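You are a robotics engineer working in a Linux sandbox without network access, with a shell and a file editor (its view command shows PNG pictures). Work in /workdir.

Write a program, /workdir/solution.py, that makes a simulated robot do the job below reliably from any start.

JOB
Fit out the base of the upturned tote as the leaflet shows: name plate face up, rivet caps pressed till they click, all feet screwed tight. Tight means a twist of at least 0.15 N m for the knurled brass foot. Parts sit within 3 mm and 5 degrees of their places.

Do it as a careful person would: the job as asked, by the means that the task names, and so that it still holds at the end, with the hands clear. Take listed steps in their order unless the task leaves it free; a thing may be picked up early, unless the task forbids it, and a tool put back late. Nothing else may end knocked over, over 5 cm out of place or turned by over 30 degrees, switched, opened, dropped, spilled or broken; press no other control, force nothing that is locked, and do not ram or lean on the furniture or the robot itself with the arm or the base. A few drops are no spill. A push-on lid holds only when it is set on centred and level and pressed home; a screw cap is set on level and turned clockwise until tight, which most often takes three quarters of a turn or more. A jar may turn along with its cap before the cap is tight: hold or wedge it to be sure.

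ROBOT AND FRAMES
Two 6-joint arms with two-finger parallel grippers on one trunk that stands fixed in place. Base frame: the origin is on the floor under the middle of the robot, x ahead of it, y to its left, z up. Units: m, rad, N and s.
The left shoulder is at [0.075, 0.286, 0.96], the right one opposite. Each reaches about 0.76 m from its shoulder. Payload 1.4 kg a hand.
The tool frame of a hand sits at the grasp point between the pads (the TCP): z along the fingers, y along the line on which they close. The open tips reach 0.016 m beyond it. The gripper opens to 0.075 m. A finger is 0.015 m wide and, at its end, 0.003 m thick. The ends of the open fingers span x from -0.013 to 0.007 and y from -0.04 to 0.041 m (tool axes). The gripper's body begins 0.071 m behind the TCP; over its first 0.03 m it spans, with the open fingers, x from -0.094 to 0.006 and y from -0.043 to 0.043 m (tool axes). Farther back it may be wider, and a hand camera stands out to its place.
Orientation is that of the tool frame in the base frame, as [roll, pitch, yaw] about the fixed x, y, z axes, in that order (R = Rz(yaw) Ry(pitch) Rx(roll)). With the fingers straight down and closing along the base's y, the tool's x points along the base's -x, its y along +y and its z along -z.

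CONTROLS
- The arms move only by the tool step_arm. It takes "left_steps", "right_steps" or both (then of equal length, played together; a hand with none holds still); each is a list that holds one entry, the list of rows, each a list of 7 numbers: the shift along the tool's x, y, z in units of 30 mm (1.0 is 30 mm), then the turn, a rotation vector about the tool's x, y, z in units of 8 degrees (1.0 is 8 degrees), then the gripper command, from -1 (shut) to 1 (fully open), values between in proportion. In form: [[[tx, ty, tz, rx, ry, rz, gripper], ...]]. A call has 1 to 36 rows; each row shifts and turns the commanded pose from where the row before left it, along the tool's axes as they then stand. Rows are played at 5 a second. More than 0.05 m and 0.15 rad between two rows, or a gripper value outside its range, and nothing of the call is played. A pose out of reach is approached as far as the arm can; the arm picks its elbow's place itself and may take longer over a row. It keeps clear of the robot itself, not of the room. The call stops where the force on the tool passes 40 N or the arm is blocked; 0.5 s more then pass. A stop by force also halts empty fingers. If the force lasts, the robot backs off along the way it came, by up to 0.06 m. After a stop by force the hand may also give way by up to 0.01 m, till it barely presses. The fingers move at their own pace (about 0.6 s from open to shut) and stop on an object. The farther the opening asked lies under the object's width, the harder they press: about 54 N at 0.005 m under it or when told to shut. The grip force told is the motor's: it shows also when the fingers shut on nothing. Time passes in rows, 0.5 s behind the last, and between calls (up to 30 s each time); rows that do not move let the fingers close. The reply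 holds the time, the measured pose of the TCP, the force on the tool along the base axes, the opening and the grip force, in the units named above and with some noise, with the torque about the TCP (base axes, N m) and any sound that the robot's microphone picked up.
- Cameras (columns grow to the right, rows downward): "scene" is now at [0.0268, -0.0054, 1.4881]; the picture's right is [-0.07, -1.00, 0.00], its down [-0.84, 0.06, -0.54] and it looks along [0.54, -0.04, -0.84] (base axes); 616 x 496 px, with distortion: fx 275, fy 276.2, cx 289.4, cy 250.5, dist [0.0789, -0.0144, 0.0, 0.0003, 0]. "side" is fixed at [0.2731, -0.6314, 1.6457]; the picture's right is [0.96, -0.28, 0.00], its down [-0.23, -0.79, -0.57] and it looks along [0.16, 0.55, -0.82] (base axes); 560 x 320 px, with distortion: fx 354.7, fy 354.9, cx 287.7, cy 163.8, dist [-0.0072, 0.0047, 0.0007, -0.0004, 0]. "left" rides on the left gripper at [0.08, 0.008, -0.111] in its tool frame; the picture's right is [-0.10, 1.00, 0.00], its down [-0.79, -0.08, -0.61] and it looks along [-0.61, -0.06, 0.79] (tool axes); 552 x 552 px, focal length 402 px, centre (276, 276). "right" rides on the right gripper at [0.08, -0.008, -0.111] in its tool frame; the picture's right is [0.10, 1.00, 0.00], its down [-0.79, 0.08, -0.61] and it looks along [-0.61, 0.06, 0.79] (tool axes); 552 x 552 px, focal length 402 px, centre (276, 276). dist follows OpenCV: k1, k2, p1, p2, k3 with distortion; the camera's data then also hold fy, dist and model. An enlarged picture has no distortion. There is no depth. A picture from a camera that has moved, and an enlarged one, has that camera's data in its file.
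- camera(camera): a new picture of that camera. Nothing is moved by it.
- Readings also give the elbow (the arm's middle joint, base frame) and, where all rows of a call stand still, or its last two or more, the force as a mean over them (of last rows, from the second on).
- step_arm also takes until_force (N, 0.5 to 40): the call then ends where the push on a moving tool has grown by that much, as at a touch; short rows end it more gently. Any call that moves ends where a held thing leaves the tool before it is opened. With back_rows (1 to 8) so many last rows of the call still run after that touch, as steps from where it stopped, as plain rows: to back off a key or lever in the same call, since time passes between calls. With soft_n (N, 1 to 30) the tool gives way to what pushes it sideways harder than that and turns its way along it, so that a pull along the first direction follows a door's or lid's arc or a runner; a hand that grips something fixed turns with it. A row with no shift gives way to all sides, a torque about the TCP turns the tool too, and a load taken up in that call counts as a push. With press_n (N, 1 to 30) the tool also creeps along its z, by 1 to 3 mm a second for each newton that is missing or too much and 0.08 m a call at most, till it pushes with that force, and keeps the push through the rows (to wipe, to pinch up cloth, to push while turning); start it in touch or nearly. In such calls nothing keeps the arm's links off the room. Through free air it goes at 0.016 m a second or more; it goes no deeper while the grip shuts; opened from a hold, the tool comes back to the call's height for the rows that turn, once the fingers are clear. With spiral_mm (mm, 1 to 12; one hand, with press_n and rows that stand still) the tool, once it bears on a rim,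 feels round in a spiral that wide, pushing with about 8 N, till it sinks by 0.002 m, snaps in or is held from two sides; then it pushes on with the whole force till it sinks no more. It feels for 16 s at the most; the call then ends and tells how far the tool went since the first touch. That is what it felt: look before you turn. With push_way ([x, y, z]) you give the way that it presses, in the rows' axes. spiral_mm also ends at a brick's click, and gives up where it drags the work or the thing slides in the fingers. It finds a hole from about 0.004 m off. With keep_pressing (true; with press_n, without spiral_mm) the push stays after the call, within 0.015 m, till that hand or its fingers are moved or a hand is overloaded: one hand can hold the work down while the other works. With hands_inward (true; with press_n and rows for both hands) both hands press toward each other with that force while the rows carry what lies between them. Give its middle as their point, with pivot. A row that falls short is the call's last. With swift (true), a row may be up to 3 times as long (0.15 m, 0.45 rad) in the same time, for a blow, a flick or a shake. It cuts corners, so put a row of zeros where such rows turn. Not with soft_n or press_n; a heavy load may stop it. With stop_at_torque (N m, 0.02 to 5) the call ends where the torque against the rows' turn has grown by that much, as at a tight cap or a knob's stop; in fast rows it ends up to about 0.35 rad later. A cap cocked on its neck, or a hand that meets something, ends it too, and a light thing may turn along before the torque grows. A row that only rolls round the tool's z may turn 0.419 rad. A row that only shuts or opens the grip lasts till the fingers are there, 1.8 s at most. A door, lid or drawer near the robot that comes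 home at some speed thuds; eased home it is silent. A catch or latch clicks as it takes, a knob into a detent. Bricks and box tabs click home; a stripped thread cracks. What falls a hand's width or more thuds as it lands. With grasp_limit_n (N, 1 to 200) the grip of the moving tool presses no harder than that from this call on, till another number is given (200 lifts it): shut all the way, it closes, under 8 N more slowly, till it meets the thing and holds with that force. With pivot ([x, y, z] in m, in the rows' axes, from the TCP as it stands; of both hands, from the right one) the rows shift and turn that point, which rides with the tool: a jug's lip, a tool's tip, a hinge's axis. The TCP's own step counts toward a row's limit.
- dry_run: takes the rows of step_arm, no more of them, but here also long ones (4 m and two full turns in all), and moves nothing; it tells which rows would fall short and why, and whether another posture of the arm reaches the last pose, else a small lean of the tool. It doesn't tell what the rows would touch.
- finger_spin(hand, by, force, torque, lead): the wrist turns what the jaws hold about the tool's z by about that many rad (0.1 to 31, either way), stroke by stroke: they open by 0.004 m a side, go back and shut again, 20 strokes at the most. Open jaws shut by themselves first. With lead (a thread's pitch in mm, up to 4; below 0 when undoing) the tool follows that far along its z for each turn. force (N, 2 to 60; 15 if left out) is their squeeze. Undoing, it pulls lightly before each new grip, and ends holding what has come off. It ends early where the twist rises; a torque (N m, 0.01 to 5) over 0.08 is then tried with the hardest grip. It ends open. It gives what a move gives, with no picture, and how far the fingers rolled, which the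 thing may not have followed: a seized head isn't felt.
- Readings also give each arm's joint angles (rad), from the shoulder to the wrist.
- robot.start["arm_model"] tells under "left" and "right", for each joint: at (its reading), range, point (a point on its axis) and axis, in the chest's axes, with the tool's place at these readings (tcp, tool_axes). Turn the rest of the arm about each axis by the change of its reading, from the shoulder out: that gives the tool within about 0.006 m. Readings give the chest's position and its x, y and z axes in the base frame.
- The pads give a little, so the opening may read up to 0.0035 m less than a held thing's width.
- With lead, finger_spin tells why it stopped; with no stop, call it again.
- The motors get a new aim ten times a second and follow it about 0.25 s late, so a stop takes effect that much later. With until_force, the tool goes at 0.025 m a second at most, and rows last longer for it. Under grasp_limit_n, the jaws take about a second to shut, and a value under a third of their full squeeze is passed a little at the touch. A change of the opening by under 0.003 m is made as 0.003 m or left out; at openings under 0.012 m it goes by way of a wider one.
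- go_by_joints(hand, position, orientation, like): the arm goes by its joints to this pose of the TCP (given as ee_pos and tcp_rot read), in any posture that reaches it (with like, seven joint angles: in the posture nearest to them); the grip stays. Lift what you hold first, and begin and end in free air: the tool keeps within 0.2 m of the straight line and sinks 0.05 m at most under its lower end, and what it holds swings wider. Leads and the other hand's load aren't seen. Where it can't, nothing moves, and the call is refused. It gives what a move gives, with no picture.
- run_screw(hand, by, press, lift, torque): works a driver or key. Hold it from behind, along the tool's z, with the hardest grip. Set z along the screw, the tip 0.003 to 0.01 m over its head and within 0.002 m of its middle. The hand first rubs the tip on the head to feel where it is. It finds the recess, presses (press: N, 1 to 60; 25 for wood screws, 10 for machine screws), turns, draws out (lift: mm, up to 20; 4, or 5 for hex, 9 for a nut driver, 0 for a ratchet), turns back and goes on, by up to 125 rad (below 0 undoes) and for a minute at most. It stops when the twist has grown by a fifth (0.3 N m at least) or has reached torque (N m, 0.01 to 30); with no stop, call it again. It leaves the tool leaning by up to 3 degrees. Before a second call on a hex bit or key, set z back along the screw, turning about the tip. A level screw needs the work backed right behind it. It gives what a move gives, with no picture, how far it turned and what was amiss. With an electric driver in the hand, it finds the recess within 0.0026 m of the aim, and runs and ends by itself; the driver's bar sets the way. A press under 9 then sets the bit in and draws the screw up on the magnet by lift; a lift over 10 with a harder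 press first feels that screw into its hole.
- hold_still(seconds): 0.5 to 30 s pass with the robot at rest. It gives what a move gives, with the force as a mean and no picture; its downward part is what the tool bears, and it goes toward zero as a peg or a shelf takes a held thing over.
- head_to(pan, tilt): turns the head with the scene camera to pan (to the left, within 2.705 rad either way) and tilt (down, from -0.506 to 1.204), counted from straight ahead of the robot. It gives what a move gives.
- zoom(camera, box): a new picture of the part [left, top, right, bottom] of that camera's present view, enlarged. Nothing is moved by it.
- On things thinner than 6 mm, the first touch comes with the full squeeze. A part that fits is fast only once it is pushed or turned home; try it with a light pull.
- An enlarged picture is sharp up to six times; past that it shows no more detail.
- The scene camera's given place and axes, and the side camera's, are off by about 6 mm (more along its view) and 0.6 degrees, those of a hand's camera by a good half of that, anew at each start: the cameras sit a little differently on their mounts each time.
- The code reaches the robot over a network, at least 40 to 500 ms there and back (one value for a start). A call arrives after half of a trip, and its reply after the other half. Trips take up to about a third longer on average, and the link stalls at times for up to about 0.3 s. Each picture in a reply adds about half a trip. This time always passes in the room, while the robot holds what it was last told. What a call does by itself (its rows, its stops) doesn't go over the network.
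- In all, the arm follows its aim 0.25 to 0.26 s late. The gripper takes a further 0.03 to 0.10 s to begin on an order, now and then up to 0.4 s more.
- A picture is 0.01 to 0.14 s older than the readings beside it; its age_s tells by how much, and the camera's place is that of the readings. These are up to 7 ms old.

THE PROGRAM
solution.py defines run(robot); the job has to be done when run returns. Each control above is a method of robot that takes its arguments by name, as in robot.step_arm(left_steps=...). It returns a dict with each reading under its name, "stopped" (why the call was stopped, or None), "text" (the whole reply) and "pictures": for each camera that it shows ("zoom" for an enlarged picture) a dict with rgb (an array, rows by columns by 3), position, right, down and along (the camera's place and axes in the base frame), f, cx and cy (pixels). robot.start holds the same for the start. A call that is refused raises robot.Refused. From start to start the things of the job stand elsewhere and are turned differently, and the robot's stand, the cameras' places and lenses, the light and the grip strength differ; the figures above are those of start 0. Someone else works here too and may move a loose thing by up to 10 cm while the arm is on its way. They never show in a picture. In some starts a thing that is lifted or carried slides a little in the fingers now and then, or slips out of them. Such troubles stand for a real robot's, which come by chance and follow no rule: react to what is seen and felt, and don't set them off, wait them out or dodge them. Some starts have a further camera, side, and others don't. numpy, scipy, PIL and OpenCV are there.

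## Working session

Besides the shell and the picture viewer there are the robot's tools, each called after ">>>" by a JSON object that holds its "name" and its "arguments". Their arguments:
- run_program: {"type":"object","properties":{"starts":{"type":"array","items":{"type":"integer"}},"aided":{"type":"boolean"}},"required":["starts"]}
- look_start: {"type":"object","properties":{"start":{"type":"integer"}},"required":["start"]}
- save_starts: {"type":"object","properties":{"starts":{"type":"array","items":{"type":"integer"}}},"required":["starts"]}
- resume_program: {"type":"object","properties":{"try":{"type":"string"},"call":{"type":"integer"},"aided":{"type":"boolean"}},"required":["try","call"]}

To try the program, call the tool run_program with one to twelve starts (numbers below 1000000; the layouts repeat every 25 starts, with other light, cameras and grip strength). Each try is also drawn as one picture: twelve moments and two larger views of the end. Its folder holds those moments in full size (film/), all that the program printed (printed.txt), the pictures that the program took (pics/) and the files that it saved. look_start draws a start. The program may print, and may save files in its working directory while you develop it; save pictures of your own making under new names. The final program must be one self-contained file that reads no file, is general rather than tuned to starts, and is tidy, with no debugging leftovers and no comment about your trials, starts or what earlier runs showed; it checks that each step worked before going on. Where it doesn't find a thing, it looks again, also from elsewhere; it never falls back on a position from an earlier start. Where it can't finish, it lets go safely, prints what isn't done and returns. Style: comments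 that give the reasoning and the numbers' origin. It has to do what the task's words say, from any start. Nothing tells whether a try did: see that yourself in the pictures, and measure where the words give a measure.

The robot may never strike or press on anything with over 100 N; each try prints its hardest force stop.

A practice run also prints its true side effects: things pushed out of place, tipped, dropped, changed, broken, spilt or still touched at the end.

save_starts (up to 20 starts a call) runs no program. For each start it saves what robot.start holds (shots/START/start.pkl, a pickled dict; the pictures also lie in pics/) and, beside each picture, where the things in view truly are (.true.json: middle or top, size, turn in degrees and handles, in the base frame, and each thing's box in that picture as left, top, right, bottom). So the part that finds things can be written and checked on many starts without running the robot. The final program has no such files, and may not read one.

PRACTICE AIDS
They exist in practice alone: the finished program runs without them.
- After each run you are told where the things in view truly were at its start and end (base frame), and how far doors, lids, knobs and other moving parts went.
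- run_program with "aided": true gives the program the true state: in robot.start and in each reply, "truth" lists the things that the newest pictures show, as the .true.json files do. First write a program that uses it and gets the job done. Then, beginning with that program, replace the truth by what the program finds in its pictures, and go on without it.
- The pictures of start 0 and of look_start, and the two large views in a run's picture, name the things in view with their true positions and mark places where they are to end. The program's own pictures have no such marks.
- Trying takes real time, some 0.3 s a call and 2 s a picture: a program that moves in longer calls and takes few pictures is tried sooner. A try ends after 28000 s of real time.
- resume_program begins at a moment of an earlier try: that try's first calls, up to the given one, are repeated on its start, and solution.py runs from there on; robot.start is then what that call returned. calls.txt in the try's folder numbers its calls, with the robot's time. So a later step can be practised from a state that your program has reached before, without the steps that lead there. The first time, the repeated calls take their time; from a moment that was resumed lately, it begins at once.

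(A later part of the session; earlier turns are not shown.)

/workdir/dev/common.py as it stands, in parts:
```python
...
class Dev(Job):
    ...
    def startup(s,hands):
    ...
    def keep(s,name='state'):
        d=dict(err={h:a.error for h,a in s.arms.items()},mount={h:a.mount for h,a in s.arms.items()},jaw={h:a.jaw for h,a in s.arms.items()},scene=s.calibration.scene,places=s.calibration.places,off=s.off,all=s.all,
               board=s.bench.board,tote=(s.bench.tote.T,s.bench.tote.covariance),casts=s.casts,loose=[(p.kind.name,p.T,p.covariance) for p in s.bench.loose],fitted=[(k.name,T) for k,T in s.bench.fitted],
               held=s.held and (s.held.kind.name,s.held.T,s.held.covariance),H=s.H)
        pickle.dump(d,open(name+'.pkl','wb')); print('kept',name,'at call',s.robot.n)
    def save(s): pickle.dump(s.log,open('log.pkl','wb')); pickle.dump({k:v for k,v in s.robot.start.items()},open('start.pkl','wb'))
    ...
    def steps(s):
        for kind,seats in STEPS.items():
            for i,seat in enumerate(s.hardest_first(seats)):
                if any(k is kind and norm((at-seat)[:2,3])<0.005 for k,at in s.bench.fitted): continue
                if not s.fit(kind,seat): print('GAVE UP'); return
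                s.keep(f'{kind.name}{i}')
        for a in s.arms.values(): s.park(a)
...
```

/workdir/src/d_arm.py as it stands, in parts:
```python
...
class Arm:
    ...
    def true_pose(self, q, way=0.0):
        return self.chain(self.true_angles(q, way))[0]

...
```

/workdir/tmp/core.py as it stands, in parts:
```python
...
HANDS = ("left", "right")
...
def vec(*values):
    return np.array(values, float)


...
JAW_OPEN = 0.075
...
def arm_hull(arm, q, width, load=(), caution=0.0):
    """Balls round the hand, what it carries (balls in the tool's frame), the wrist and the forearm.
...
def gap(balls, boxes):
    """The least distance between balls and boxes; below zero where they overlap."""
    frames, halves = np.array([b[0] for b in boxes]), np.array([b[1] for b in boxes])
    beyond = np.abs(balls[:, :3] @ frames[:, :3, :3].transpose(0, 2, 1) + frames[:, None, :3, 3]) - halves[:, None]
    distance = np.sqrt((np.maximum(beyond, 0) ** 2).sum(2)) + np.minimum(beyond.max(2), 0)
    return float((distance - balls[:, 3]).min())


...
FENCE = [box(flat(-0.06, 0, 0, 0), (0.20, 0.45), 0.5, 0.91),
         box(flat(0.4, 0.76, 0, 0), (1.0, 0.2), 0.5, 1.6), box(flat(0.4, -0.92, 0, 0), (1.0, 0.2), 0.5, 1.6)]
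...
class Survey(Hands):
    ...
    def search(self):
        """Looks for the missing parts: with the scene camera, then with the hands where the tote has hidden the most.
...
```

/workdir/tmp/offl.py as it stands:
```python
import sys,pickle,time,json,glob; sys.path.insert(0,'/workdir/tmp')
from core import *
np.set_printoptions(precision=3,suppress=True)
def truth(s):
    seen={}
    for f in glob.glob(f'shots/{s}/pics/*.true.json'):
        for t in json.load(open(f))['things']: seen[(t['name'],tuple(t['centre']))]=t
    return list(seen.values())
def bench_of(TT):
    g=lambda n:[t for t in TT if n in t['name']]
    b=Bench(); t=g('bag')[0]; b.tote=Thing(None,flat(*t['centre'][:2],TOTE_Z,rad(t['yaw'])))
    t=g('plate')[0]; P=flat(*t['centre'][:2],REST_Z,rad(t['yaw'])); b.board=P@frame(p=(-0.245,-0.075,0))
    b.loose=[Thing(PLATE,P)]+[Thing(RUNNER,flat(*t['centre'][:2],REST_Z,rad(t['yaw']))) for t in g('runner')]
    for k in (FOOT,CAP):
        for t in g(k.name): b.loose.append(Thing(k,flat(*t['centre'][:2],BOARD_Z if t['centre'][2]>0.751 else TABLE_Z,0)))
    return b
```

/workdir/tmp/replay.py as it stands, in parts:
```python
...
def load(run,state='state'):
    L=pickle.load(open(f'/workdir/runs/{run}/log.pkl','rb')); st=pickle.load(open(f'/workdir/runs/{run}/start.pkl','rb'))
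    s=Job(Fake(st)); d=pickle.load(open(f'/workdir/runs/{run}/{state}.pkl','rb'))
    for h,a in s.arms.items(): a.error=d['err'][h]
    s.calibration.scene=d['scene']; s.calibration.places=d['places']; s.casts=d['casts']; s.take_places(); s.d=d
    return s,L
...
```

```bash
cd /workdir && cat src/k_job.py dev/common.py dev/t14.py tools/build.py
```

```text
# ---------------------------------------------------------------------------------------------------------------
# The job
# ---------------------------------------------------------------------------------------------------------------
ALL_FITTED = [(kind, seat) for kind, seats in STEPS.items() for seat in seats]
TOTE_SHIFT = 0.037                      # with its scatter, this keeps the tote within the 5 cm that it may be out of place


class Job(Work):
    def __init__(self, robot):
        super().__init__(robot)
        self.home = None                # where the tote stood at first
        self.roomy = False              # whether all that is left to do is known to be within reach

    def reach(self, p):
        return min(norm((p - arm.base)[:2]) for arm in self.arms.values())

    def hardest_first(self, seats):
        return sorted(seats, key=lambda seat: -self.reach((self.bench.tote.T @ seat)[:3, 3]))

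    def plan(self, part, seat=None):
        seat = self.hardest_first(STEPS[part.kind])[-1] if seat is None else seat
        return Plan({arm: self.obstacles(arm, part) for arm in self.arms.values()}, self.bench, part, seat)

    def close_to_tote(self):
        return [part for part in self.bench.loose
                if part.kind.round and (np.abs(apply(inv(self.bench.tote.T), part.middle)[:2]) < TOTE_HALF + 0.16).all()]

    def take_costs(self, part, totes):
        """The cost of the best grip on a part, for each of some lists of boxes that the tote may fill."""
        best, width = np.full(len(totes), np.inf), opening(part.kind)
        boxes = {arm: self.obstacles(arm, part, tote=False) for arm in self.arms.values()}
        for (own, grip), arm in itertools.product(sorted(grips(part.kind, part.T), key=lambda entry: entry[0]), boxes):
            cost = own + strain(arm, grip(part.T), width, boxes[arm]) if own < best.max() else np.inf
            if cost < best.max():
                q = arm.solve(grip(part.T))
                tight, roomy = (arm_hull(arm, q, width, caution=caution) for caution in (0.09, 0.2))
                best = np.array([old if old <= cost or gap(tight, tote) < 0 else min(old, cost + 0.4 * (gap(roomy, tote) < 0))
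                                 for old, tote in zip(best, totes)])
        return best

    def place_for_tote(self):
        """Where the tote should stand for its studs and the parts round it to be within reach. A part can be taken
        in its turn, or be set aside before or after the tote is moved."""
        bench = self.bench
        places = [bench.tote.T] + [shifted(self.home, TOTE_SHIFT * rot_z(way)[:, 0]) @ frame(rot_z(turn))
                                   for way in rad([90, 135, 180, 225, 270]) for turn in rad([0, -15, 15])]
        fixed = bench.fixtures() + [box_round(part.kind, part.T) for part in bench.loose if not part.kind.round]
        rim = np.array([(x, y, BOARD_Z - TOTE_Z) for x in np.linspace(-1, 1, 15) * PLINTH_HALF[0]
                        for y in np.linspace(-1, 1, 9) * PLINTH_HALF[1]])
        places = places[:1] + [T for T in places[1:] if bench.inside_board(T[:3, 3]) > 0.07
                               and gap(np.c_[apply(T, rim), np.full(len(rim), 0.012)], fixed) > 0]
        # Strokes get short from 0.55 m on, and there are none beyond 0.61 m.
        costs = np.array([sum((max(0.0, self.reach(p) - 0.55) / 0.025) ** 2 for p in apply(T, STUDS))
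                          + (T is not places[0]) * (3 + 3 * abs(heading(inv(places[0]) @ T))) for T in places])
        totes = [bench.tote_boxes(T, fitted) for fitted in (bench.fitted, ALL_FITTED) for T in places]
        for part in self.close_to_tote():
            early, late = self.take_costs(part, totes).reshape(2, -1)
            costs += np.minimum(2 * np.minimum(late, np.minimum(early, early[0]) + 0.4), 20)
        self.note("places", costs.round(1).tolist())
        return places[int(costs.argmin())]

    def set_aside(self, goal):
        """Moves the parts to free spots that would be harder to take once the tote stands at goal with all fitted."""
        bench = self.bench
        for part in self.close_to_tote():
            for _ in range(3):
                now, later = self.take_costs(part, [bench.tote_boxes(bench.tote.T, bench.fitted), bench.tote_boxes(goal, ALL_FITTED)])
                plan = self.plan(part)
                way = plan.taking(part.T, plan.resting)[1] if later > now + 0.4 else None
                self.note("aside", part.kind.name, part.T[:3, 3], round(now, 2), round(later, 2), bool(way))
                if way is None:
                    break
                self.pick(way[0], part, way[1])
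                if self.held:
                    self.lay_off()
                    break

    def lay_off(self):
        _, S = self.plan(self.held).resting(self.working, self.H)
        if S is None:
            raise Trouble(f"there is no place to set the {self.held.kind.name} down")
        self.put_down(self.working, S)

    def walk_tote(self, goal):
        """Brings each end of the tote to its place in turn. The other end stays or is dragged behind."""
        bench = self.bench
        ends = [vec(way * PLINTH_HALF[0], 0, 0) for way in (1, -1)]
        for _ in range(4):
            T = bench.tote.T
            misses = apply(goal, ends) - apply(T, ends)
            self.note("walk", misses)
            studs = [at for kind, at in bench.landmarks() if kind is STUD and norm(misses[int(at[0, 3] < 0)]) > 0.008]
            if not studs:
                return
            # The leading end, and there the leading stud: lifting by that one balances the pull, which would tip the tote.
            at = max(studs, key=lambda at: (T[:3, :3] @ (at[:3, 3] * (1, 3, 0)) + 3 * misses[int(at[0, 3] < 0)]) @ misses[int(at[0, 3] < 0)])
            lifted, resting = ends[::1 if at[0, 3] > 0 else -1]
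            along = (apply(goal, lifted) - apply(T, resting)) * lifted[0]
            after = flat(*apply(goal, lifted), np.arctan2(along[1], along[0])) @ frame(p=-lifted)
            at = shifted(at, RUNNER.height * UP * any(kind is RUNNER for kind, _ in bench.fitted))
            self.swing(at, (after @ at)[:3, 3])
            self.find_tote(self.overview())

    def make_room(self):
        self.home = self.bench.tote.T if self.home is None else self.home
        goal = self.place_for_tote()
        self.note("room", (goal - self.bench.tote.T)[:2, 3], round(np.degrees(heading(inv(self.bench.tote.T) @ goal))))
        self.bench.reserved = self.bench.tote_boxes(goal, [])
        self.set_aside(goal)
        if norm((goal - self.bench.tote.T)[:2, 3]) > 0.01:
            self.walk_tote(goal)
            self.set_aside(self.bench.tote.T)
        self.roomy = True

    def choose(self, kind, seat):
        """The arm, the loose part and the grip that serve a seat best."""
        plans = [self.plan(part, seat) for part in self.bench.loose if part.kind is kind]
        ways = [(*plan.taking(plan.part.T, plan.seating), plan.part) for plan in plans]
        if all(way[0] > Plan.DETOUR + 1 for way in ways):
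            ways += [(*plan.taking(plan.part.T, plan.going_on), plan.part) for plan in plans]
        cost, way, part = min(ways, key=lambda way: way[0], default=(np.inf, None, None))
        if way is None:
            self.roomy = False
            raise Trouble(f"no {kind.name} is within reach")
        self.note("choose", kind.name, part.T[:3, 3], way[0].hand, round(cost, 2), round(np.degrees(lean_in_hand(inv(way[1](part.T)) @ part.T))))
        return way[0], part, way[1]

    def bring(self, kind, seat):
        """Gets a part onto the pins of a seat."""
        for _ in range(8):
            self.pick(*self.choose(kind, seat))
            if not self.held:
                continue
            arm = self.working
            cost, (to_seat, S) = self.plan(self.held, seat).going_on(arm, self.H)
            self.note("going on", round(cost, 2), to_seat, round(np.degrees(lean_in_hand(self.H))))
            if S is None:
                raise Trouble(f"the {kind.name} cannot be brought on as it is held")
            if not to_seat:
                self.put_down(arm, S)
                continue
            self.snapped = False
            self.set_on(arm, S)
            self.release(arm)
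            self.bench.fitted.append((kind, seat))
            self.bench.unfinished = True
            return self.rise(arm)
        raise Trouble(f"no {kind.name} gets to its seat")

    def finish(self, kind, seat):
        """Checks that a part is on the pins of its seat, and presses or screws it home."""
        bench = self.bench
        for presses in range(4):
            at = self.see_seated(self.working, kind, seat)
            if at is None:
                raise Trouble(f"the {kind.name} is not on its pins")
            # A cap stands 2 mm proud before it snaps. One that has borne the full force twice may have done so unheard.
            if kind is not CAP or self.snapped or presses >= 2 and at[2, 3] < seat[2, 3] + 0.001:
                break
            self.press(shifted(seat, 0.0015 * UP))
        else:
            raise Trouble("the cap does not snap")
        if kind is FOOT:
            self.screw(bench.fitted[-1][1])
            bench.fitted[-1] = kind, frame(p=(*seat[:2, 3], RUNNER.height))
        bench.unfinished = False

    def get_clear(self):
        """Leaves the working hand empty and over the work."""
        arm = self.working
        self.ease_off(arm)
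        if not self.held or not self.gripping(arm, self.held.kind):
            self.held = None
            self.jaws(arm, min(JAW_OPEN, arm.width + 2 * CLEAR * (arm.squeeze > 5)))
        if gap(arm_hull(arm, arm.q, arm.width), self.obstacles(arm)) < 0.015:
            self.rise(arm)
        if self.held:
            self.lay_off()

    def check_seat(self, kind, seat):
        """Looks whether a part sits on the pins of a seat, as it may after a slip."""
        bench = self.bench
        if not bench.unfinished:
            bench.fitted.append((kind, seat))
            bench.unfinished = True
        arm, _ = self.go_to_view(self.merits(kind, bench.tote.T @ seat)[0])
        if arm is None or self.see_seated(arm, kind, seat) is None:
            bench.fitted.pop()
            bench.unfinished = False

    def fit(self, kind, seat):
        """Fits one part. After a trouble the hand is cleared and everything is looked at anew. Returns whether it is done."""
        bench = self.bench
        for attempt in range(8):
            try:
                if attempt:
                    self.get_clear()
                    self.find_tote(self.overview())
                    if bench.unfinished or kind in bench.missing():
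                        self.check_seat(kind, seat)
                if bench.missing():
                    self.roomy = False
                    self.search()
                if not bench.unfinished:
                    if not self.roomy:
                        self.make_room()
                    self.bring(kind, seat)
                self.finish(kind, seat)
                return True
            except (Trouble, self.robot.Refused) as trouble:
                print(f"Fitting a {kind.name}: {trouble}.")
                if self.aim:
                    self.aim[0].setbacks.append(self.aim[1])
                self.aim = None
        return False
import pickle, time
np.set_printoptions(precision=4,suppress=True,linewidth=200)
class Spy:
    """keeps the truth and the pictures"""
    def __init__(s,robot): s.r=robot; s.start=robot.start; s.Refused=robot.Refused; s.things=list(robot.start.get('truth') or []); s.n=0; s.pic=None
    def __getattr__(s,name):
        def f(**k):
            r=getattr(s.r,name)(**k); s.n+=1
            if r.get('truth'): s.things=r['truth']
            if r.get('pictures'): s.pic=list(r['pictures'].values())[0]
            return r
        return f
def draw(kind,view,T,img=None,col=(0,255,0),k=1):
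    img=cv2.resize(view.rgb[...,::-1],None,fx=k,fy=k,interpolation=cv2.INTER_CUBIC) if img is None else img
    C=inv(view.T)@T
    for u,v in np.clip((view.pixels(apply(C,outline(kind,view,C)[0]))+0.5)*k-0.5,-1e4,1e4): cv2.circle(img,(int(u*16),int(v*16)),10,col,-1,cv2.LINE_AA,4)
    return img
class Dev(Job):
    verbose=False
    def __init__(s,robot):
        super().__init__(Spy(robot)); s.log=[]; s.off=s.all=None
    def look(s,camera,box=None):
        view=super().look(camera,box); arm=s.arms.get(camera); s.view=view
        s.log.append(dict(n=s.robot.n,cam=camera,box=box,pic=s.robot.pic,T=view.T,truth=s.robot.things,tote=s.bench.tote and s.bench.tote.T,H=s.H if s.held else None,
                          M=inv(arm.camera_in_tool) if arm else None,q=arm and arm.q,way=arm and arm.way,cast=s.casts.get(camera),width=arm.width if arm else None))
        return view
    def note(s,*w):
        if w[0] in ('tote','held','view','bench','sink') and not s.verbose: return
        if w[0]=='dab': w=w+(s.tr(s.held.kind.name,(s.view.T@inv(s.view.stance[0].camera_in_tool))[:3,3]) or [0]*4)[1:4] if isinstance(s.tr(s.held.kind.name),tuple) else w
        print(s.robot.n,*[(x*1000).round(1).tolist() if isinstance(x,np.ndarray) else x for x in w])
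    def find(s,name,near=None,things=None):
        L=[t for t in (things or s.robot.things) if name in t['name']]
        if near is not None: L.sort(key=lambda t:norm(np.array(t['centre'])[:2]-near[:2]))
        return L[0] if L else None
    def tr(s,name,near=None):
        t=s.find(name,near); b=s.find('bag')
        if not t or not b: return None
        return name,(apply(inv(flat(*b['centre'][:2],TOTE_Z,rad(b['yaw']))),t['centre'])*1000).round(1).tolist(),round(t['yaw']-b['yaw'],1),t['tilt'],'bag',b['centre'],b['yaw'],b['tilt']
    def say(s,arm,tag=''):
        ex=[l for l in s.reply['text'].split('\n') if not any(l.startswith(x) for x in('time','left_','right_','chest','head','left joints','right joints','stops so'))]
        T=arm.tool
        print(s.robot.n,tag,s.reply['time'],T[:3,3],'z',T[:3,2].round(3),'yaw',round(np.degrees(np.arctan2(-T[0,1],T[1,1])),1),'F',arm.force,'T',arm.torque,'w',arm.width,arm.squeeze,ex)
    def shot(s,tag):
        v=s.view; img=None
        for k,at in s.bench.landmarks()+s.bench.fitted: img=draw(k,v,s.bench.tote.T@at,img,(255,0,0),k=2)
        if s.held: img=draw(s.held.kind,v,v.T@inv(v.stance[0].camera_in_tool)@s.H,img,k=2)
        cv2.imwrite(f'{s.robot.n:04d}_{tag}.jpg',img)
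    def from_truth(s,things):
        b=s.bench; g=lambda n:[t for t in things if n in t['name']]
        t=g('plate')[0]; P=s.off@flat(*t['centre'][:2],REST_Z,rad(t['yaw']))
        b.loose=[Thing(PLATE,P,.004,.001,.005,.02)]+[Thing(RUNNER,s.off@flat(*t['centre'][:2],REST_Z,rad(t['yaw'])),.004,.001,.005,.02) for t in g('runner')]
        for k in (FOOT,CAP):
            for t in g(k.name):
                T=flat(*t['centre'][:2],BOARD_Z if t['centre'][2]>0.751 else TABLE_Z,0)
                if t['tilt']>170: T=T@frame(rot([np.pi,0,0]),(0,0,k.height))
                elif t['tilt']>10:
                    d=np.sign(t['centre'][0]-b.board[0,3]); T=frame(rot([0,d*rad(t['tilt']),0]),t['centre'])@frame(p=(0,0,-k.height/2))
                b.loose.append(Thing(k,s.off@T,.004,.001,0.005 if t['tilt'] in (0,180) else 0.1,0))
    def startup(s,hands):
        s.all={(t['name'],tuple(t['centre'])):t for t in s.robot.things}
        s.find_bench()
        for h in hands:
            a=s.arms[h]; s.calibrate(a)
            print(h,'misfit',np.round(max(s.calibration.misfits),1))
        for l in s.log: s.all.update({(t['name'],tuple(t['centre'])):t for t in l['truth']})
        s.all=list(s.all.values())
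        if s.all:
            t=s.find('bag',None,s.all); T=s.bench.tote.T; T0=flat(*t['centre'][:2],TOTE_Z,heading(T)+wrap(rad(t['yaw'])-heading(T),np.pi))
            s.off=T@inv(T0); s.from_truth(s.all); print(s.robot.n,'off',T[:3,3]-T0[:3,3],heading(s.off))
        s.keep(); pickle.dump(s.calibration,open('cal.pkl','wb')) if 0 else 0
    def keep(s,name='state'):
        d=dict(err={h:a.error for h,a in s.arms.items()},mount={h:a.mount for h,a in s.arms.items()},jaw={h:a.jaw for h,a in s.arms.items()},scene=s.calibration.scene,places=s.calibration.places,off=s.off,all=s.all,
               board=s.bench.board,tote=(s.bench.tote.T,s.bench.tote.covariance),casts=s.casts,loose=[(p.kind.name,p.T,p.covariance) for p in s.bench.loose],fitted=[(k.name,T) for k,T in s.bench.fitted],
               held=s.held and (s.held.kind.name,s.held.T,s.held.covariance),H=s.H)
        pickle.dump(d,open(name+'.pkl','wb')); print('kept',name,'at call',s.robot.n)
    def save(s): pickle.dump(s.log,open('log.pkl','wb')); pickle.dump({k:v for k,v in s.robot.start.items()},open('start.pkl','wb'))
    def restore(s,path):
        d=pickle.load(open(f'/workdir/runs/{path}.pkl','rb')); c=s.calibration; b=s.bench; K={k.name:k for k in (FOOT,CAP,PLATE,RUNNER)}
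        def thing(n,T,cov): t=Thing(K.get(n),T); t.covariance=cov; return t
        for h,a in s.arms.items(): a.error=d['err'][h]; a.mount=d['mount'][h]; a.jaw=d['jaw'][h]
        c.scene=d['scene']; c.places=d['places']; s.off=d['off']; s.all=d['all']
        b.board=d['board']; b.tote=thing(None,*d['tote']); s.casts=d['casts']; b.loose=[thing(*p) for p in d['loose']]; b.fitted=[(K[n],T) for n,T in d['fitted']]
        s.held=d['held'] and thing(*d['held']); s.H=d['H']
    def finish(s,kind,seat):
        s.shot('set_'+kind.name); super().finish(kind,seat); s.shot('done_'+kind.name)
        print(s.robot.n,'DONE',s.tr(kind.name,(inv(s.off)@s.bench.tote.T@seat)[:3,3]) if s.off is not None else kind.name,'t',s.reply['time'],'cpu',round(time.process_time()))
    def call(s,control,**k):
        r=super().call(control,**k)
        if 'heard' in r['text'].lower(): print(s.robot.n,'HEARD',r['text'].lower().split('heard')[1][:60].split('\n')[0])
        if r['stopped'] and 'stop_at_torque' not in k: print(s.robot.n,'STOPPED',r['stopped'])
        return r
    def steps(s):
        for kind,seats in STEPS.items():
            for i,seat in enumerate(s.hardest_first(seats)):
                if any(k is kind and norm((at-seat)[:2,3])<0.005 for k,at in s.bench.fitted): continue
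                if not s.fit(kind,seat): print('GAVE UP'); return
                s.keep(f'{kind.name}{i}')
        for a in s.arms.values(): s.park(a)
import os
START=int(os.getcwd().split('start')[-1].split('_')[0]) if 'start' in os.getcwd() else -1
def drag_test(s):
    b=s.bench; T=b.tote.T
    pin=min(STUDS,key=lambda p:apply(T,p)[0]); at=frame(p=pin)
    boxes={a:FENCE+[box(T,TOTE_HALF,0.7,T[2,3])] for a in s.arms.values()}
    c,(a,R)=cheapest([(lean_cost(l)+abs(y)*0.2,(a,attitude(y,l))) for y in YAWS for l in LEANS for a in boxes],lambda a,R:strain(a,round_grip(STUD,T@at,R),0.016,boxes[a]))
    s.jaws(a,0.016); s.reach_for(a,shifted(round_grip(STUD,T@at,R),HOVER*UP)); s.see_tote(a); s.settle(a,round_grip(STUD,b.tote.T@at,R)); s.jaws(a,0.0,grasp_limit_n=30); s.say(a,'gripped')
    P=a.tool; path=line(P,shifted(P,vec(-0.04,0,0)),0.005)
    qs=[a.chain(a.solve(p,a.q))[0] for p in path]
    for i in range(1,len(qs)):
        s.play(a,qs[i-1:i+1]); s.say(a,'pull'); s.look(a.hand); t=s.find('bag'); print('    ',t and (t['centre'],t['yaw'],t['tilt']))
    s.jaws(a,0.016); s.rise(a); s.look(a.hand); t=s.find('bag'); print('    ',t and (t['centre'],t['yaw'],t['tilt']))
def run(robot):
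    s=Dev(robot)
    try:
        s.startup(['left','right']); b=s.bench
        if START in (0,1): return drag_test(s)
        b.loose=[]; s.search(); s.keep('found'); s.steps()
    finally: s.save()
import glob,sys
src=''.join(open(f).read() for f in sorted(glob.glob('/workdir/src/*.py')))
open('/workdir/tmp/core.py','w').write(src)
if len(sys.argv)>1:
    src+='\n\n'+''.join(open(f).read() for f in sys.argv[1:])
open('/workdir/solution.py','w').write(src)
```

```bash
cd /workdir && cat > dev/t16.py <<'EOF'
def run(robot):
    s=Dev(robot)
    try:
        s.startup(['left','right']); b=s.bench
        b.loose=[]; s.search(); s.keep('found'); s.steps()
    finally: s.save()
EOF
python3 tools/build.py dev/common.py dev/t16.py && python3 -c "import solution" && cat tmp/sim1.py && ls runs | tail -12 && cat runs/030_start7/printed.txt | tail -30
```

```text
import sys; sys.path.insert(0,'tmp')
from offl import *
import core
class Fake:
    def __init__(s,start): s.start=start
class Sim(Job):
    def note(s,*w):
        if w[0] in ('room','aside','places'): print('  ',*w)
    def pick(s,arm,part,grip):
        s.working=arm; s.H=squared(part.kind,inv(grip(part.T))@part.T); s.held=part; s.bench.loose.remove(part)
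    def put_down(s,arm,S):
        part,s.held=s.held,None; part.T=tipped(part.kind,S); s.bench.loose.append(part); print('   put at',part.T[:2,3])
    def walk_tote(s,goal): s.bench.tote.T=goal
def full_truth(n):
    TT=truth(n)
    import os,re
    extra=json.load(open('tmp/extra.json')) if os.path.exists('tmp/extra.json') else {}
    return TT+extra.get(str(n),[])
def make(n):
    s=Sim(Fake(pickle.load(open(f'shots/{n}/start.pkl','rb')))); TT=full_truth(n); b=s.bench=bench_of(TT)
    b.board[2,3]=BOARD_Z
    for p in b.loose:
        if p.kind.round:
            t=min([t for t in TT if p.kind.name in t['name']],key=lambda t:norm(np.array(t['centre'][:2])-p.T[:2,3]))
            if t['tilt']>170: p.T=p.T@frame(rot([np.pi,0,0]),(0,0,p.kind.height))
            elif t['tilt']>10:
                d=np.sign(t['centre'][0]-b.board[0,3]); p.T=frame(rot([0,d*rad(t['tilt']),0]),t['centre'])@frame(p=(0,0,-p.kind.height/2))
    return s
def tipped(kind,S):
    z=S[:3,2]; t=np.arccos(z[2]); goal=0 if t<rad(45) else np.pi if t>rad(125) else rad(92)
    ax=np.cross(UP,z); R=rot(unit(ax)*(goal-t))@S[:3,:3] if norm(ax)>1e-6 else S[:3,:3]
    T=frame(R,S[:3,3]); return shifted(T,(BOARD_Z-lowest(kind,T))*UP)
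def play(s,log=print):
    b=s.bench; worst=0
    for kind,seats in STEPS.items():
        for seat in s.hardest_first(seats):
            out=[]; t0=time.time()
            if not any(p.kind is kind for p in b.loose): log('  ',kind.name,'unknown'); continue
            for leg in range(6):
                try: arm,part,grip=s.choose(kind,seat)
                except Trouble as e: out.append('NO GRIP'); worst=np.inf; break
                P=grip(part.T); H=squared(kind,inv(P)@part.T); c0=strain(arm,P,opening(kind),s.obstacles(arm,part))
                b.loose.remove(part); cost,(to,S)=s.plan(part,seat).going_on(arm,H)
                out.append(f"{arm.hand[0]} {part.T[:2,3].round(2)} tilt {np.degrees(part.tilt):.0f} grip {c0:.1f} lean {np.degrees(lean_in_hand(H)):.0f} {'seat' if to else 'DOWN'} {cost:.1f}")
                if S is None: worst=np.inf; break
                if to:
                    b.fitted.append((kind,seat))
                    if kind is FOOT:
                        c=min((stroke(a,frame(p=(b.tote.T@seat)[:3,3]),s.obstacles(a,seat)) for a in s.arms.values()),key=lambda w:w[0])
                        out.append('NO STROKE' if np.isinf(c[0]) else f'stroke {c[0]:.1f} lean {np.degrees(c[1]):.0f} by {np.degrees(c[2]-c[3]):.0f}')
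                    break
                part.T=tipped(kind,S) if kind.round else S; b.loose.append(part)
            log('  ',kind.name,f'{time.time()-t0:.0f}s',' | '.join(out))
if __name__=='__main__':
    for n in map(int,sys.argv[1:]):
        print('layout',n); s=make(n)
        t0=time.time(); s.make_room(); print('   room time',round(time.time()-t0))
        play(s); sys.stdout.flush()
028_start0
028_start4
028_start5
028_start9
029_start0
029_start10
029_start4
029_start9
030_start0
030_start1
030_start7
031_start1
364 DONE ('cap', [30.6, 0.2, 8.5], 160.0, 0, 'bag', [0.431, -0.071, 0.818], -169.0, 0) t 509.3 cpu 31
kept cap1 at call 364
364 choose runner [473.9, 238.7, 757.0] left 0.51 30
369 spot runner 1.18 [1.2, 2.0, 0.0] 0
387 going on 0.42 True 30
404 aim [[0.4, -0.1], [0.4, 0.0]] over [[-0.1, 0.5, 16.4], [-0.1, -0.1, 16.9]]
406 dab [[1.8, -1.5, -2.1], [1.8, -1.8, 1.1]] [0.8, -37.8, 3.5] 180.0 0
411 seated runner True [0.8, -37.4, -1.7] 0.4
411 DONE ('runner', [1.0, -36.9, 1.5], 180.0, 0, 'bag', [0.431, -0.071, 0.818], -169.0, 0) t 574.9 cpu 35
kept runner0 at call 411
411 choose runner [407.5, 241.2, 757.0] right 1.19 40
Fitting a runner: there is no free way.
solution.py:1762: RuntimeWarning: invalid value encountered in arccos
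  self.note("seated", kind.name, found, seen[:3, 3], round(np.degrees(np.arccos(seen[2, 2])), 1))
420 seated runner False [-0.0, 37.0, 0.0] nan
420 choose runner [407.5, 241.2, 757.0] right 1.17 40
Fitting a runner: there is no free way.
429 seated runner False [0.0, 37.0, -0.0] 0.0
429 choose runner [407.5, 241.2, 757.0] right 1.17 40
Fitting a runner: there is no free way.
438 seated runner False [0.0, 37.0, 0.0] 0.0
438 choose runner [407.5, 241.2, 757.0] right 1.17 40
Fitting a runner: there is no free way.
447 seated runner False [0.0, 37.0, 0.0] 0.0
447 choose runner [407.5, 241.2, 757.0] right 1.17 40
Fitting a runner: there is no free way.
456 seated runner False [0.0, 37.0, 0.0] 0.0
456 choose runner [407.5, 241.2, 757.0] right 1.18 40
Fitting a runner: there is no free way.
GAVE UP
```

>>> {"name": "run_program", "arguments": {"starts": [7,6], "aided": true}}

```text
start 7: the program crashed; ended at 19 s after 14 calls; force stops 0; side effects: none; picture: runs/032_start7/film.png
truly, at the start (base frame, m): upturned tote bag middle [0.431, -0.071, 0.818], turned -169.0 degrees; leather runner middle [0.406, 0.237, 0.759], turned -94.0 degrees; leather runner middle [0.472, 0.233, 0.759], turned -94.0 degrees; brass name plate middle [0.434, -0.266, 0.758], turned -94.0 degrees; rivet cap middle [0.4, -0.202, 0.754], turned -107.0 degrees; rivet cap middle [0.378, -0.265, 0.754], turned 1.0 degrees; knurled brass foot middle [0.534, 0.239, 0.757], turned -89.0 degrees; knurled brass foot middle [0.246, 0.026, 0.757], turned -91.0 degrees; knurled brass foot middle [0.485, -0.334, 0.757], turned 18.0 degrees; knurled brass foot middle [0.342, -0.246, 0.757], turned 112.0 degrees; tote job board middle [0.377, -0.016, 0.748], turned -94.0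 degrees
truly, at the end (base frame, m): upturned tote bag middle [0.431, -0.071, 0.818], turned -169.0 degrees; leather runner middle [0.406, 0.237, 0.759], turned -94.0 degrees; leather runner middle [0.472, 0.233, 0.759], turned -94.0 degrees; brass name plate middle [0.434, -0.266, 0.758], turned -94.0 degrees; rivet cap middle [0.4, -0.202, 0.754], turned -107.0 degrees; rivet cap middle [0.378, -0.265, 0.754], turned 1.0 degrees; knurled brass foot middle [0.534, 0.239, 0.757], turned -89.0 degrees; knurled brass foot middle [0.246, 0.026, 0.757], turned -91.0 degrees; knurled brass foot middle [0.485, -0.334, 0.757], turned 18.0 degrees; knurled brass foot middle [0.342, -0.246, 0.757], turned 112.0 degrees; tote job board middle [0.377, -0.016, 0.748], turned -94.0 degrees
Traceback (most recent call last):
  File "solution.py", line 2208, in run
    s.startup(['left','right']); b=s.bench
    ~~~~~~~~~^^^^^^^^^^^^^^^^^^
  File "solution.py", line 2165, in startup
    s.find_bench()
    ~~~~~~~~~~~~^^
  File "solution.py", line 1469, in find_bench
    raise Trouble("the board or the tote cannot be found")
<run_path>.Trouble: the board or the tote cannot be found

start 6: the program crashed; ended at 17 s after 14 calls; force stops 0; side effects: none; picture: runs/032_start6/film.png
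truly, at the start (base frame, m): upturned tote bag middle [0.422, -0.066, 0.818], turned -95.0 degrees; leather runner middle [0.438, 0.208, 0.759], turned -95.0 degrees; leather runner middle [0.504, 0.203, 0.759], turned -95.0 degrees; brass name plate middle [0.458, -0.295, 0.758], turned -95.0 degrees; rivet cap middle [0.277, -0.255, 0.754], turned 58.0 degrees; rivet cap middle [0.373, -0.359, 0.754], turned 152.0 degrees; knurled brass foot middle [0.3, 0.144, 0.757], turned -100.0 degrees; knurled brass foot middle [0.293, 0.272, 0.757], turned 9.0 degrees; knurled brass foot middle [0.549, -0.019, 0.757], turned 49.0 degrees; knurled brass foot middle [0.288, -0.364, 0.757], turned -153.0 degrees; tote job board middle [0.404, -0.045, 0.748], turned -95.0 degrees
truly, at the end (base frame, m): upturned tote bag middle [0.422, -0.066, 0.818], turned -95.0 degrees; leather runner middle [0.438, 0.208, 0.759], turned -95.0 degrees; leather runner middle [0.504, 0.203, 0.759], turned -95.0 degrees; brass name plate middle [0.458, -0.295, 0.758], turned -95.0 degrees; rivet cap middle [0.277, -0.255, 0.754], turned 58.0 degrees; rivet cap middle [0.373, -0.359, 0.754], turned 152.0 degrees; knurled brass foot middle [0.3, 0.144, 0.757], turned -100.0 degrees; knurled brass foot middle [0.293, 0.272, 0.757], turned 9.0 degrees; knurled brass foot middle [0.549, -0.019, 0.757], turned 49.0 degrees; knurled brass foot middle [0.288, -0.364, 0.757], turned -153.0 degrees; tote job board middle [0.404, -0.045, 0.748], turned -95.0 degrees
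Traceback (most recent call last):
  File "solution.py", line 2208, in run
    s.startup(['left','right']); b=s.bench
    ~~~~~~~~~^^^^^^^^^^^^^^^^^^
  File "solution.py", line 2165, in startup
    s.find_bench()
    ~~~~~~~~~~~~^^
  File "solution.py", line 1469, in find_bench
    raise Trouble("the board or the tote cannot be found")
<run_path>.Trouble: the board or the tote cannot be found
```

```bash
cd /workdir && ls runs/032_start7 runs/032_start7/pics && cat runs/032_start7/calls.txt | cut -c1-200 && cat tools/mont.py
```

```text
runs/032_start7:
calls.txt
film
film.png
log.pkl
pics
printed.txt
solution.py
start.pkl

runs/032_start7/pics:
000_left.json
000_left.png
000_right.json
000_right.png
000_scene.json
000_scene.png
000_side.json
000_side.png
006_scene.json
006_scene.png
007_zoom.json
007_zoom.png
008_zoom.json
008_zoom.png
010_scene.json
010_scene.png
011_zoom.json
011_zoom.png
012_zoom.json
012_zoom.png
014_scene.json
014_scene.png
015_zoom.json
015_zoom.png
016_zoom.json
016_zoom.png
1 5.7 s step_arm
2 11.9 s step_arm
3 13.2 s head_to
4 13.3 s camera
5 13.9 s zoom
6 14.2 s zoom
7 15.6 s head_to
8 15.7 s camera
9 16.2 s zoom
10 16.5 s zoom
11 18.0 s head_to
12 18.1 s camera
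13 18.7 s zoom
14 19.0 s zoom
import sys, cv2, numpy as np
def mont(out, files, cols=3, w=None):
    ims=[cv2.imread(f) if isinstance(f,str) else f for f in files]
    ims=[i for i in ims if i is not None]
    if w: ims=[cv2.resize(i,(w,int(i.shape[0]*w/i.shape[1])),interpolation=cv2.INTER_AREA if w<i.shape[1] else cv2.INTER_CUBIC) for i in ims]
    H=max(i.shape[0] for i in ims);W=max(i.shape[1] for i in ims)
    rows=(len(ims)+cols-1)//cols
    M=np.zeros((rows*H,cols*W,3),np.uint8)
    for k,i in enumerate(ims):
        M[k//cols*H:k//cols*H+i.shape[0],k%cols*W:k%cols*W+i.shape[1]]=i
        if isinstance(files[k],str):
            cv2.putText(M,'/'.join(files[k].replace('/pics','').split('/')[-2:])[-28:],(k%cols*W+3,k//cols*H+14),0,0.45,(0,255,255),1)
    cv2.imwrite(out,M)
if __name__=='__main__':
    mont(sys.argv[1],sys.argv[4:],int(sys.argv[2]),int(sys.argv[3]) or None)
```

```bash
cd /workdir && python3 tools/mont.py tmp/m.jpg 3 420 runs/032_start7/pics/006_scene.png runs/032_start7/pics/007_zoom.png runs/032_start7/pics/008_zoom.png runs/030_start7/pics/006_scene.png runs/030_start7/pics/007_zoom.png runs/030_start7/pics/008_zoom.png; ls runs/030_start7/pics | head -16; cat tmp/replay.py; diff <(sed -n '/def find_bench/,/def find_tote/p' runs/030_start7/solution.py) <(sed -n '/def find_bench/,/def find_tote/p' solution.py); diff runs/030_start7/solution.py solution.py | head -150
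```

```text
000_left.json
000_left.png
000_right.json
000_right.png
000_scene.json
000_scene.png
000_side.json
000_side.png
005_scene.json
005_scene.png
006_zoom.json
006_zoom.png
007_zoom.json
007_zoom.png
013_left.json
013_left.png
import sys,pickle,time; sys.path.insert(0,'/workdir/tmp')
import core
from core import *
np.set_printoptions(precision=3,suppress=True,linewidth=200)
class Fake:
    def __init__(s,start): s.start=start
def load(run,state='state'):
    L=pickle.load(open(f'/workdir/runs/{run}/log.pkl','rb')); st=pickle.load(open(f'/workdir/runs/{run}/start.pkl','rb'))
    s=Job(Fake(st)); d=pickle.load(open(f'/workdir/runs/{run}/{state}.pkl','rb'))
    for h,a in s.arms.items(): a.error=d['err'][h]
    s.calibration.scene=d['scene']; s.calibration.places=d['places']; s.casts=d['casts']; s.take_places(); s.d=d
    return s,L
def view_of(s,l):
    v=View(l['pic']); v.balance(s.casts.get(l['cam'],(0,0))); v.stance=None
    if l['cam'] in s.arms:
        a=s.arms[l['cam']]; v.stance=stance_at(a,l['q'],l['way']); v.hidden=finger_mask(v,inv(a.camera_in_tool),l['width'])
    v.T=s.calibration.camera(v); return v
def restore(s):
    d=s.d; b=s.bench; K={k.name:k for k in (FOOT,CAP,PLATE,RUNNER)}
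    def thing(n,T,cov): t=Thing(K.get(n),T); t.covariance=cov; return t
    b.board=d['board']; b.tote=thing(None,*d['tote']); b.loose=[thing(*p) for p in d['loose']]; b.fitted=[(K[n],T) for n,T in d['fitted']]
    s.held=d['held'] and thing(*d['held']); s.H=d['H']; return b
355a356
>         self.setbacks = []              # tool poses at which something went wrong
921a923
>         self.reserved = []              # boxes round the place that the tote is to be moved to
938c940
<     def tote_boxes(self, T, without=None):
---
>     def tote_boxes(self, T, fitted):
940c942
<                 + [box_round(kind, T @ at, 0.001) for kind, at in self.pins() + self.fitted if at is not without])
---
>                 + [box_round(kind, T @ at, 0.001) for kind, at in self.pins() + fitted])
948c950,951
<     def boxes(self, without=None, tote=None):
---
>     def boxes(self, without=None, tote=True):
>         """What is in a hand's way. One part may be left out: a loose one, or a fitted one by its pose."""
952c955,956
<                 + self.tote_boxes(self.tote.T if tote is None else tote, without) + self.small_boxes(without))
---
>                 + self.tote_boxes(self.tote.T, [entry for entry in self.fitted if entry[1] is not without]) * tote
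>                 + self.small_boxes(without))
1067c1071,1072
<     with a nearly straight elbow, a joint near its end, and things close by. The fingertips may brush what is below."""
---
>     with a nearly straight elbow, a joint near its end, earlier setbacks there, and things close by. The fingertips may
>     brush what is below."""
1075c1080,1081
<     return (1.5 * max(0.0, 0.95 - min(q[2], over[2])) + 2 * max(0.0, 0.25 - to_end)
---
>     setbacks = sum(norm(unnudge(inv(P) @ other) / np.repeat((0.08, 0.5), 3)) < 1 for other in arm.setbacks)
>     return (1.5 * max(0.0, 0.95 - min(q[2], over[2])) + 2 * max(0.0, 0.25 - to_end) + 0.7 * setbacks
1182c1188
<         things = bench.tote_boxes(bench.tote.T) + bench.small_boxes(self.part)
---
>         things = bench.tote_boxes(bench.tote.T, []) + bench.reserved + bench.small_boxes(self.part)
1239c1245
< PARKED = {"left": vec(0.2, -0.25, 1.93, 1.46, 1.57, 0.2), "right": vec(-0.6, -0.25, 1.93, 1.46, 1.57, -0.6)}
---
> PARKED = {"left": vec(0.6, -0.25, 1.93, 1.46, 1.57, 0.6), "right": vec(-0.6, -0.25, 1.93, 1.46, 1.57, -0.6)}
1248a1255
>         self.aim = None                 # the arm and tool pose last reached for
1253c1260
<     def obstacles(self, arm, without=None, tote=None):
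---
>     def obstacles(self, arm, without=None, tote=True):
1278c1285
<     def travel(self, arm, q, without=None):
---
>     def travel(self, arm, q):
1284c1291
<         path = plan_route(arm, q, self.obstacles(arm, without), arm.width, load)
---
>         path = plan_route(arm, q, self.obstacles(arm), arm.width, load)
1295c1302,1303
<     def reach_for(self, arm, P, without=None):
---
>     def reach_for(self, arm, P):
>         self.aim = arm, P
1299c1307
<         self.travel(arm, q, without)
---
>         self.travel(arm, q)
1317c1325
<     def bear(self, arm, steps, point=(0, 0, 0), **options):
---
>     def bear(self, arm, steps, point=(0, 0, 0), pull=(0, 0, 0), **options):
1325c1333
<             arm.command = q + arm.give(q, apply(P, point), -force * UP)
---
>             arm.command = q + arm.give(q, apply(P, point), pull - force * UP)
1641a1650,1653
> def pin_tips(kind):
>     return (POST if kind in (PLATE, CAP) else STUD).height
> 
> 
1710c1722
<         tips = (POST if kind in (PLATE, CAP) else STUD).height
---
>         tips = pin_tips(kind)
1759c1771
<         part = Thing(kind, self.bench.tote.T @ at, 0.0005, 0.003, 0.04, 0.0 if kind.round else 0.005)
---
>         part = Thing(kind, self.bench.tote.T @ at, 0.0005, 0.003, 0.03, 0.0 if kind.round else 0.005)
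1762,1763c1774,1776
<         self.note("seated", kind.name, found, seen[:3, 3], round(np.degrees(np.arccos(seen[2, 2])), 1))
<         return seen if found and norm((seen - at)[:2, 3]) < 0.002 else None
---
>         self.note("seated", kind.name, found, seen[:3, 3], round(np.degrees(np.arccos(min(1, seen[2, 2]))), 1))
>         on_pins = apply(seen, kind.holes or [np.zeros(3)])[:, 2].max() < pin_tips(kind) - 0.002
>         return seen if found and on_pins and norm((seen - at)[:2, 3]) < 0.0025 else None
1765,1767c1778,1779
<     def press(self, kind, at, along, forces):
<         """Bears with the shut fingertips on a part at its pose on the tote, so far along it, with each of the forces in
<         turn or till a snap is heard. Returns the arm, which ends hovering over the part."""
---
>     def stance(self, pose, width, lean=0.0):
>         """The arm and attitude that serve best for the tool's pose(attitude), leaning about as much as is asked."""
1769,1771c1781,1783
<         tips = [(lean_cost(lean), slab_grip(kind, attitude(yaw, lean), along, -kind.height)) for yaw in YAWS for lean in LEANS]
<         _, best = cheapest([(own + 0.5 * (arm is not self.working), (arm, G)) for own, G in tips for arm in boxes],
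<                            lambda arm, G: strain(arm, shifted(self.bench.tote.T @ at @ G, 0.001 * UP), 0.0, boxes[arm]))
---
>         _, best = cheapest([(lean_cost(other - lean) + 0.3 * (arm is not self.working), (arm, attitude(yaw, other)))
>                             for yaw in YAWS for other in LEANS for arm in boxes],
>                            lambda arm, R: strain(arm, pose(R), width, boxes[arm]))
1773,1776c1785,1796
<             raise Trouble(f"the {kind.name} is out of reach")
<         arm, G = best
<         self.jaws(arm, opening(kind))
<         self.reach_for(arm, shifted(self.bench.tote.T @ at @ G, HOVER * UP))
---
>             raise Trouble("a place on the tote is out of reach")
>         return best
> 
>     def press(self, at):
>         """Bears with the shut fingertips on the cap at a pose on the tote, harder and harder till it is heard to snap.
>         It takes up to 25 N, and the robot stops by itself at 40 N."""
>         def pose(R):
>             return shifted(slab_grip(CAP, R, 0.0, -CAP.height), (self.bench.tote.T @ at)[:3, 3])
> 
>         arm, R = self.stance(lambda R: shifted(pose(R), 0.001 * UP), 0.0)
>         self.jaws(arm, opening(CAP))
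>         self.reach_for(arm, shifted(pose(R), HOVER * UP))
1779,1780c1799,1801
<         self.settle(arm, shifted(self.bench.tote.T @ at @ G, 0.004 * UP))
<         P, point = self.bench.tote.T @ at @ G, apply(inv(G), (along, 0, kind.height))
---
>         P = pose(R)
>         self.settle(arm, shifted(P, 0.004 * UP))
>         point = apply(inv(P) @ self.bench.tote.T @ at, CAP.height * UP)
1782c1803
<         for force in forces:
---
>         for force in (12, 19, 26, 33):
1788,1789c1809,1844
<         self.jaws(arm, opening(kind))
<         return arm
---
>         self.jaws(arm, opening(CAP))
> 
>     def swing(self, at, goal):
>         """Lifts one end of the tote just off the board by the stud at a pose on it, and carries that stud to the point
>         goal. The tote is too heavy to slide or to lift whole; an end takes about 15 N. The force is built up from what
>         is missing to a point that runs a little ahead, at about the arm's own stiffness, so that nothing jumps."""
>         def pose(R):
>             return round_grip(STUD, self.bench.tote.T @ at, R)
> 
>         arm, R = self.stance(pose, opening(STUD), rad(20))      # leaning leaves the wrist room to give
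>         self.jaws(arm, opening(STUD))[ WARN:0@0.035] global loadsave.cpp:275 findDecoder imread_('runs/030_start7/pics/006_scene.png'): can't open/read file: check file path/integrity
[ WARN:0@0.044] global loadsave.cpp:275 findDecoder imread_('runs/030_start7/pics/008_zoom.png'): can't open/read file: check file path/integrity
```

View /workdir/tmp/m.jpg

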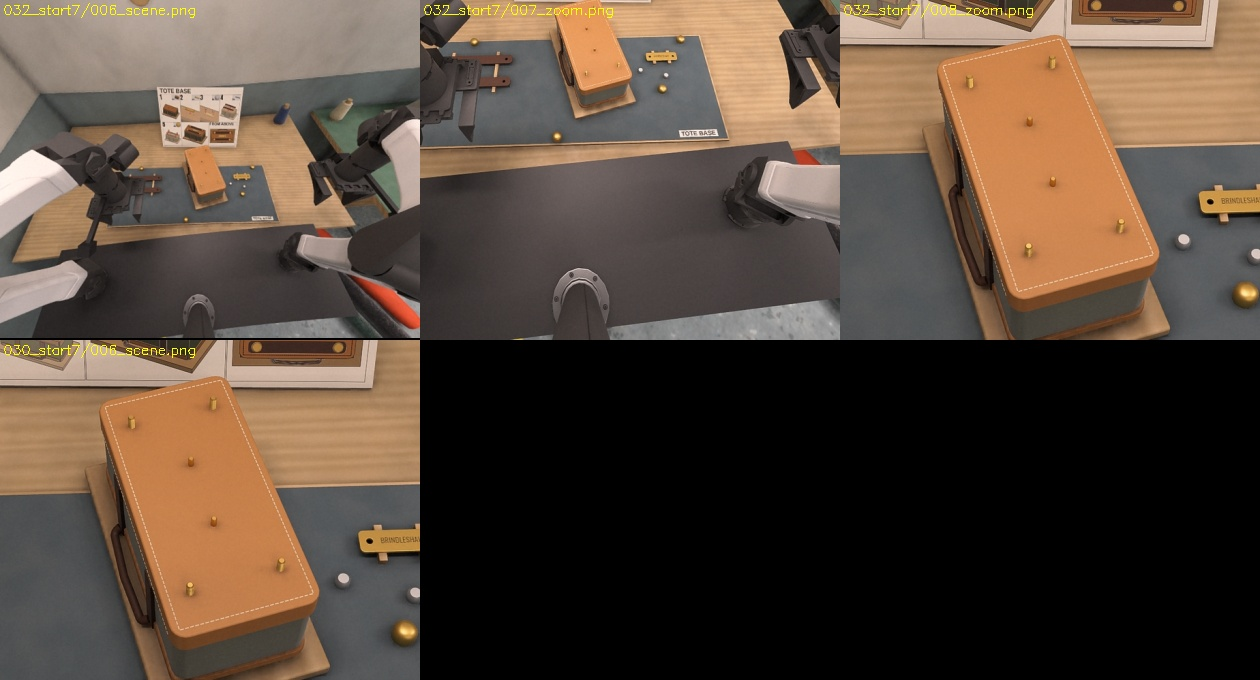

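```bash
cd /workdir && cat > tmp/pk.py <<'EOF'
import sys; sys.path.insert(0,'tmp')
from replay import *
s,L=load('030_start7')
for h in HANDS:
  a=s.arms[h]
  for b in (0.6,0.2,0,-0.2,-0.4,-0.6):
    q=vec(b,-0.25,1.93,1.46,1.57,b); B=arm_hull(a,q,JAW_OPEN)
    print(h,b,a.true_pose(q)[:3,3],(B[:,:3]-B[:,3:]).min(0),(B[:,:3]+B[:,3:]).max(0),round(gap(B,FENCE),3))
print(s.arms['left'].limits)
EOF
python3 tmp/pk.py; python3 tools/mont.py tmp/m.jpg 4 330 shots/{0,1,2,3,4,5,6,8}/pics/*scene.png
```

```text
left 0.6 [0.189 0.186 1.009] [-0.022  0.109  0.993] [0.313 0.371 1.298] 0.092
left 0.2 [0.22  0.263 1.01 ] [-0.029  0.185  0.993] [0.351 0.356 1.298] 0.11
left 0 [0.224 0.304 1.01 ] [-0.03   0.227  0.993] [0.356 0.376 1.298] 0.112
left -0.2 [0.219 0.345 1.01 ] [-0.029  0.244  0.993] [0.351 0.418 1.298] 0.109
left -0.4 [0.207 0.385 1.01 ] [-0.026  0.236  0.994] [0.336 0.457 1.298] 0.102
left -0.6 [0.186 0.421 1.01 ] [-0.022  0.229  0.994] [0.312 0.493 1.298] 0.067
right 0.6 [ 0.184 -0.184  1.009] [-0.027 -0.374  0.993] [ 0.311 -0.112  1.297] 0.09
right 0.2 [ 0.214 -0.259  1.009] [-0.034 -0.356  0.993] [ 0.346 -0.186  1.297] 0.105
right 0 [ 0.218 -0.299  1.009] [-0.034 -0.379  0.993] [ 0.35  -0.226  1.297] 0.107
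right -0.2 [ 0.214 -0.339  1.009] [-0.033 -0.42   0.993] [ 0.345 -0.242  1.297] 0.104
right -0.4 [ 0.201 -0.377  1.009] [-0.03  -0.458  0.993] [ 0.33  -0.233  1.297] 0.097
right -0.6 [ 0.181 -0.412  1.009] [-0.026 -0.493  0.993] [ 0.306 -0.225  1.297] 0.088
[[-2.583 -1.536  0.45  -1.536  0.035 -2.059]
 [ 3.019  2.059  3.054  1.536  3.107  2.059]]
```

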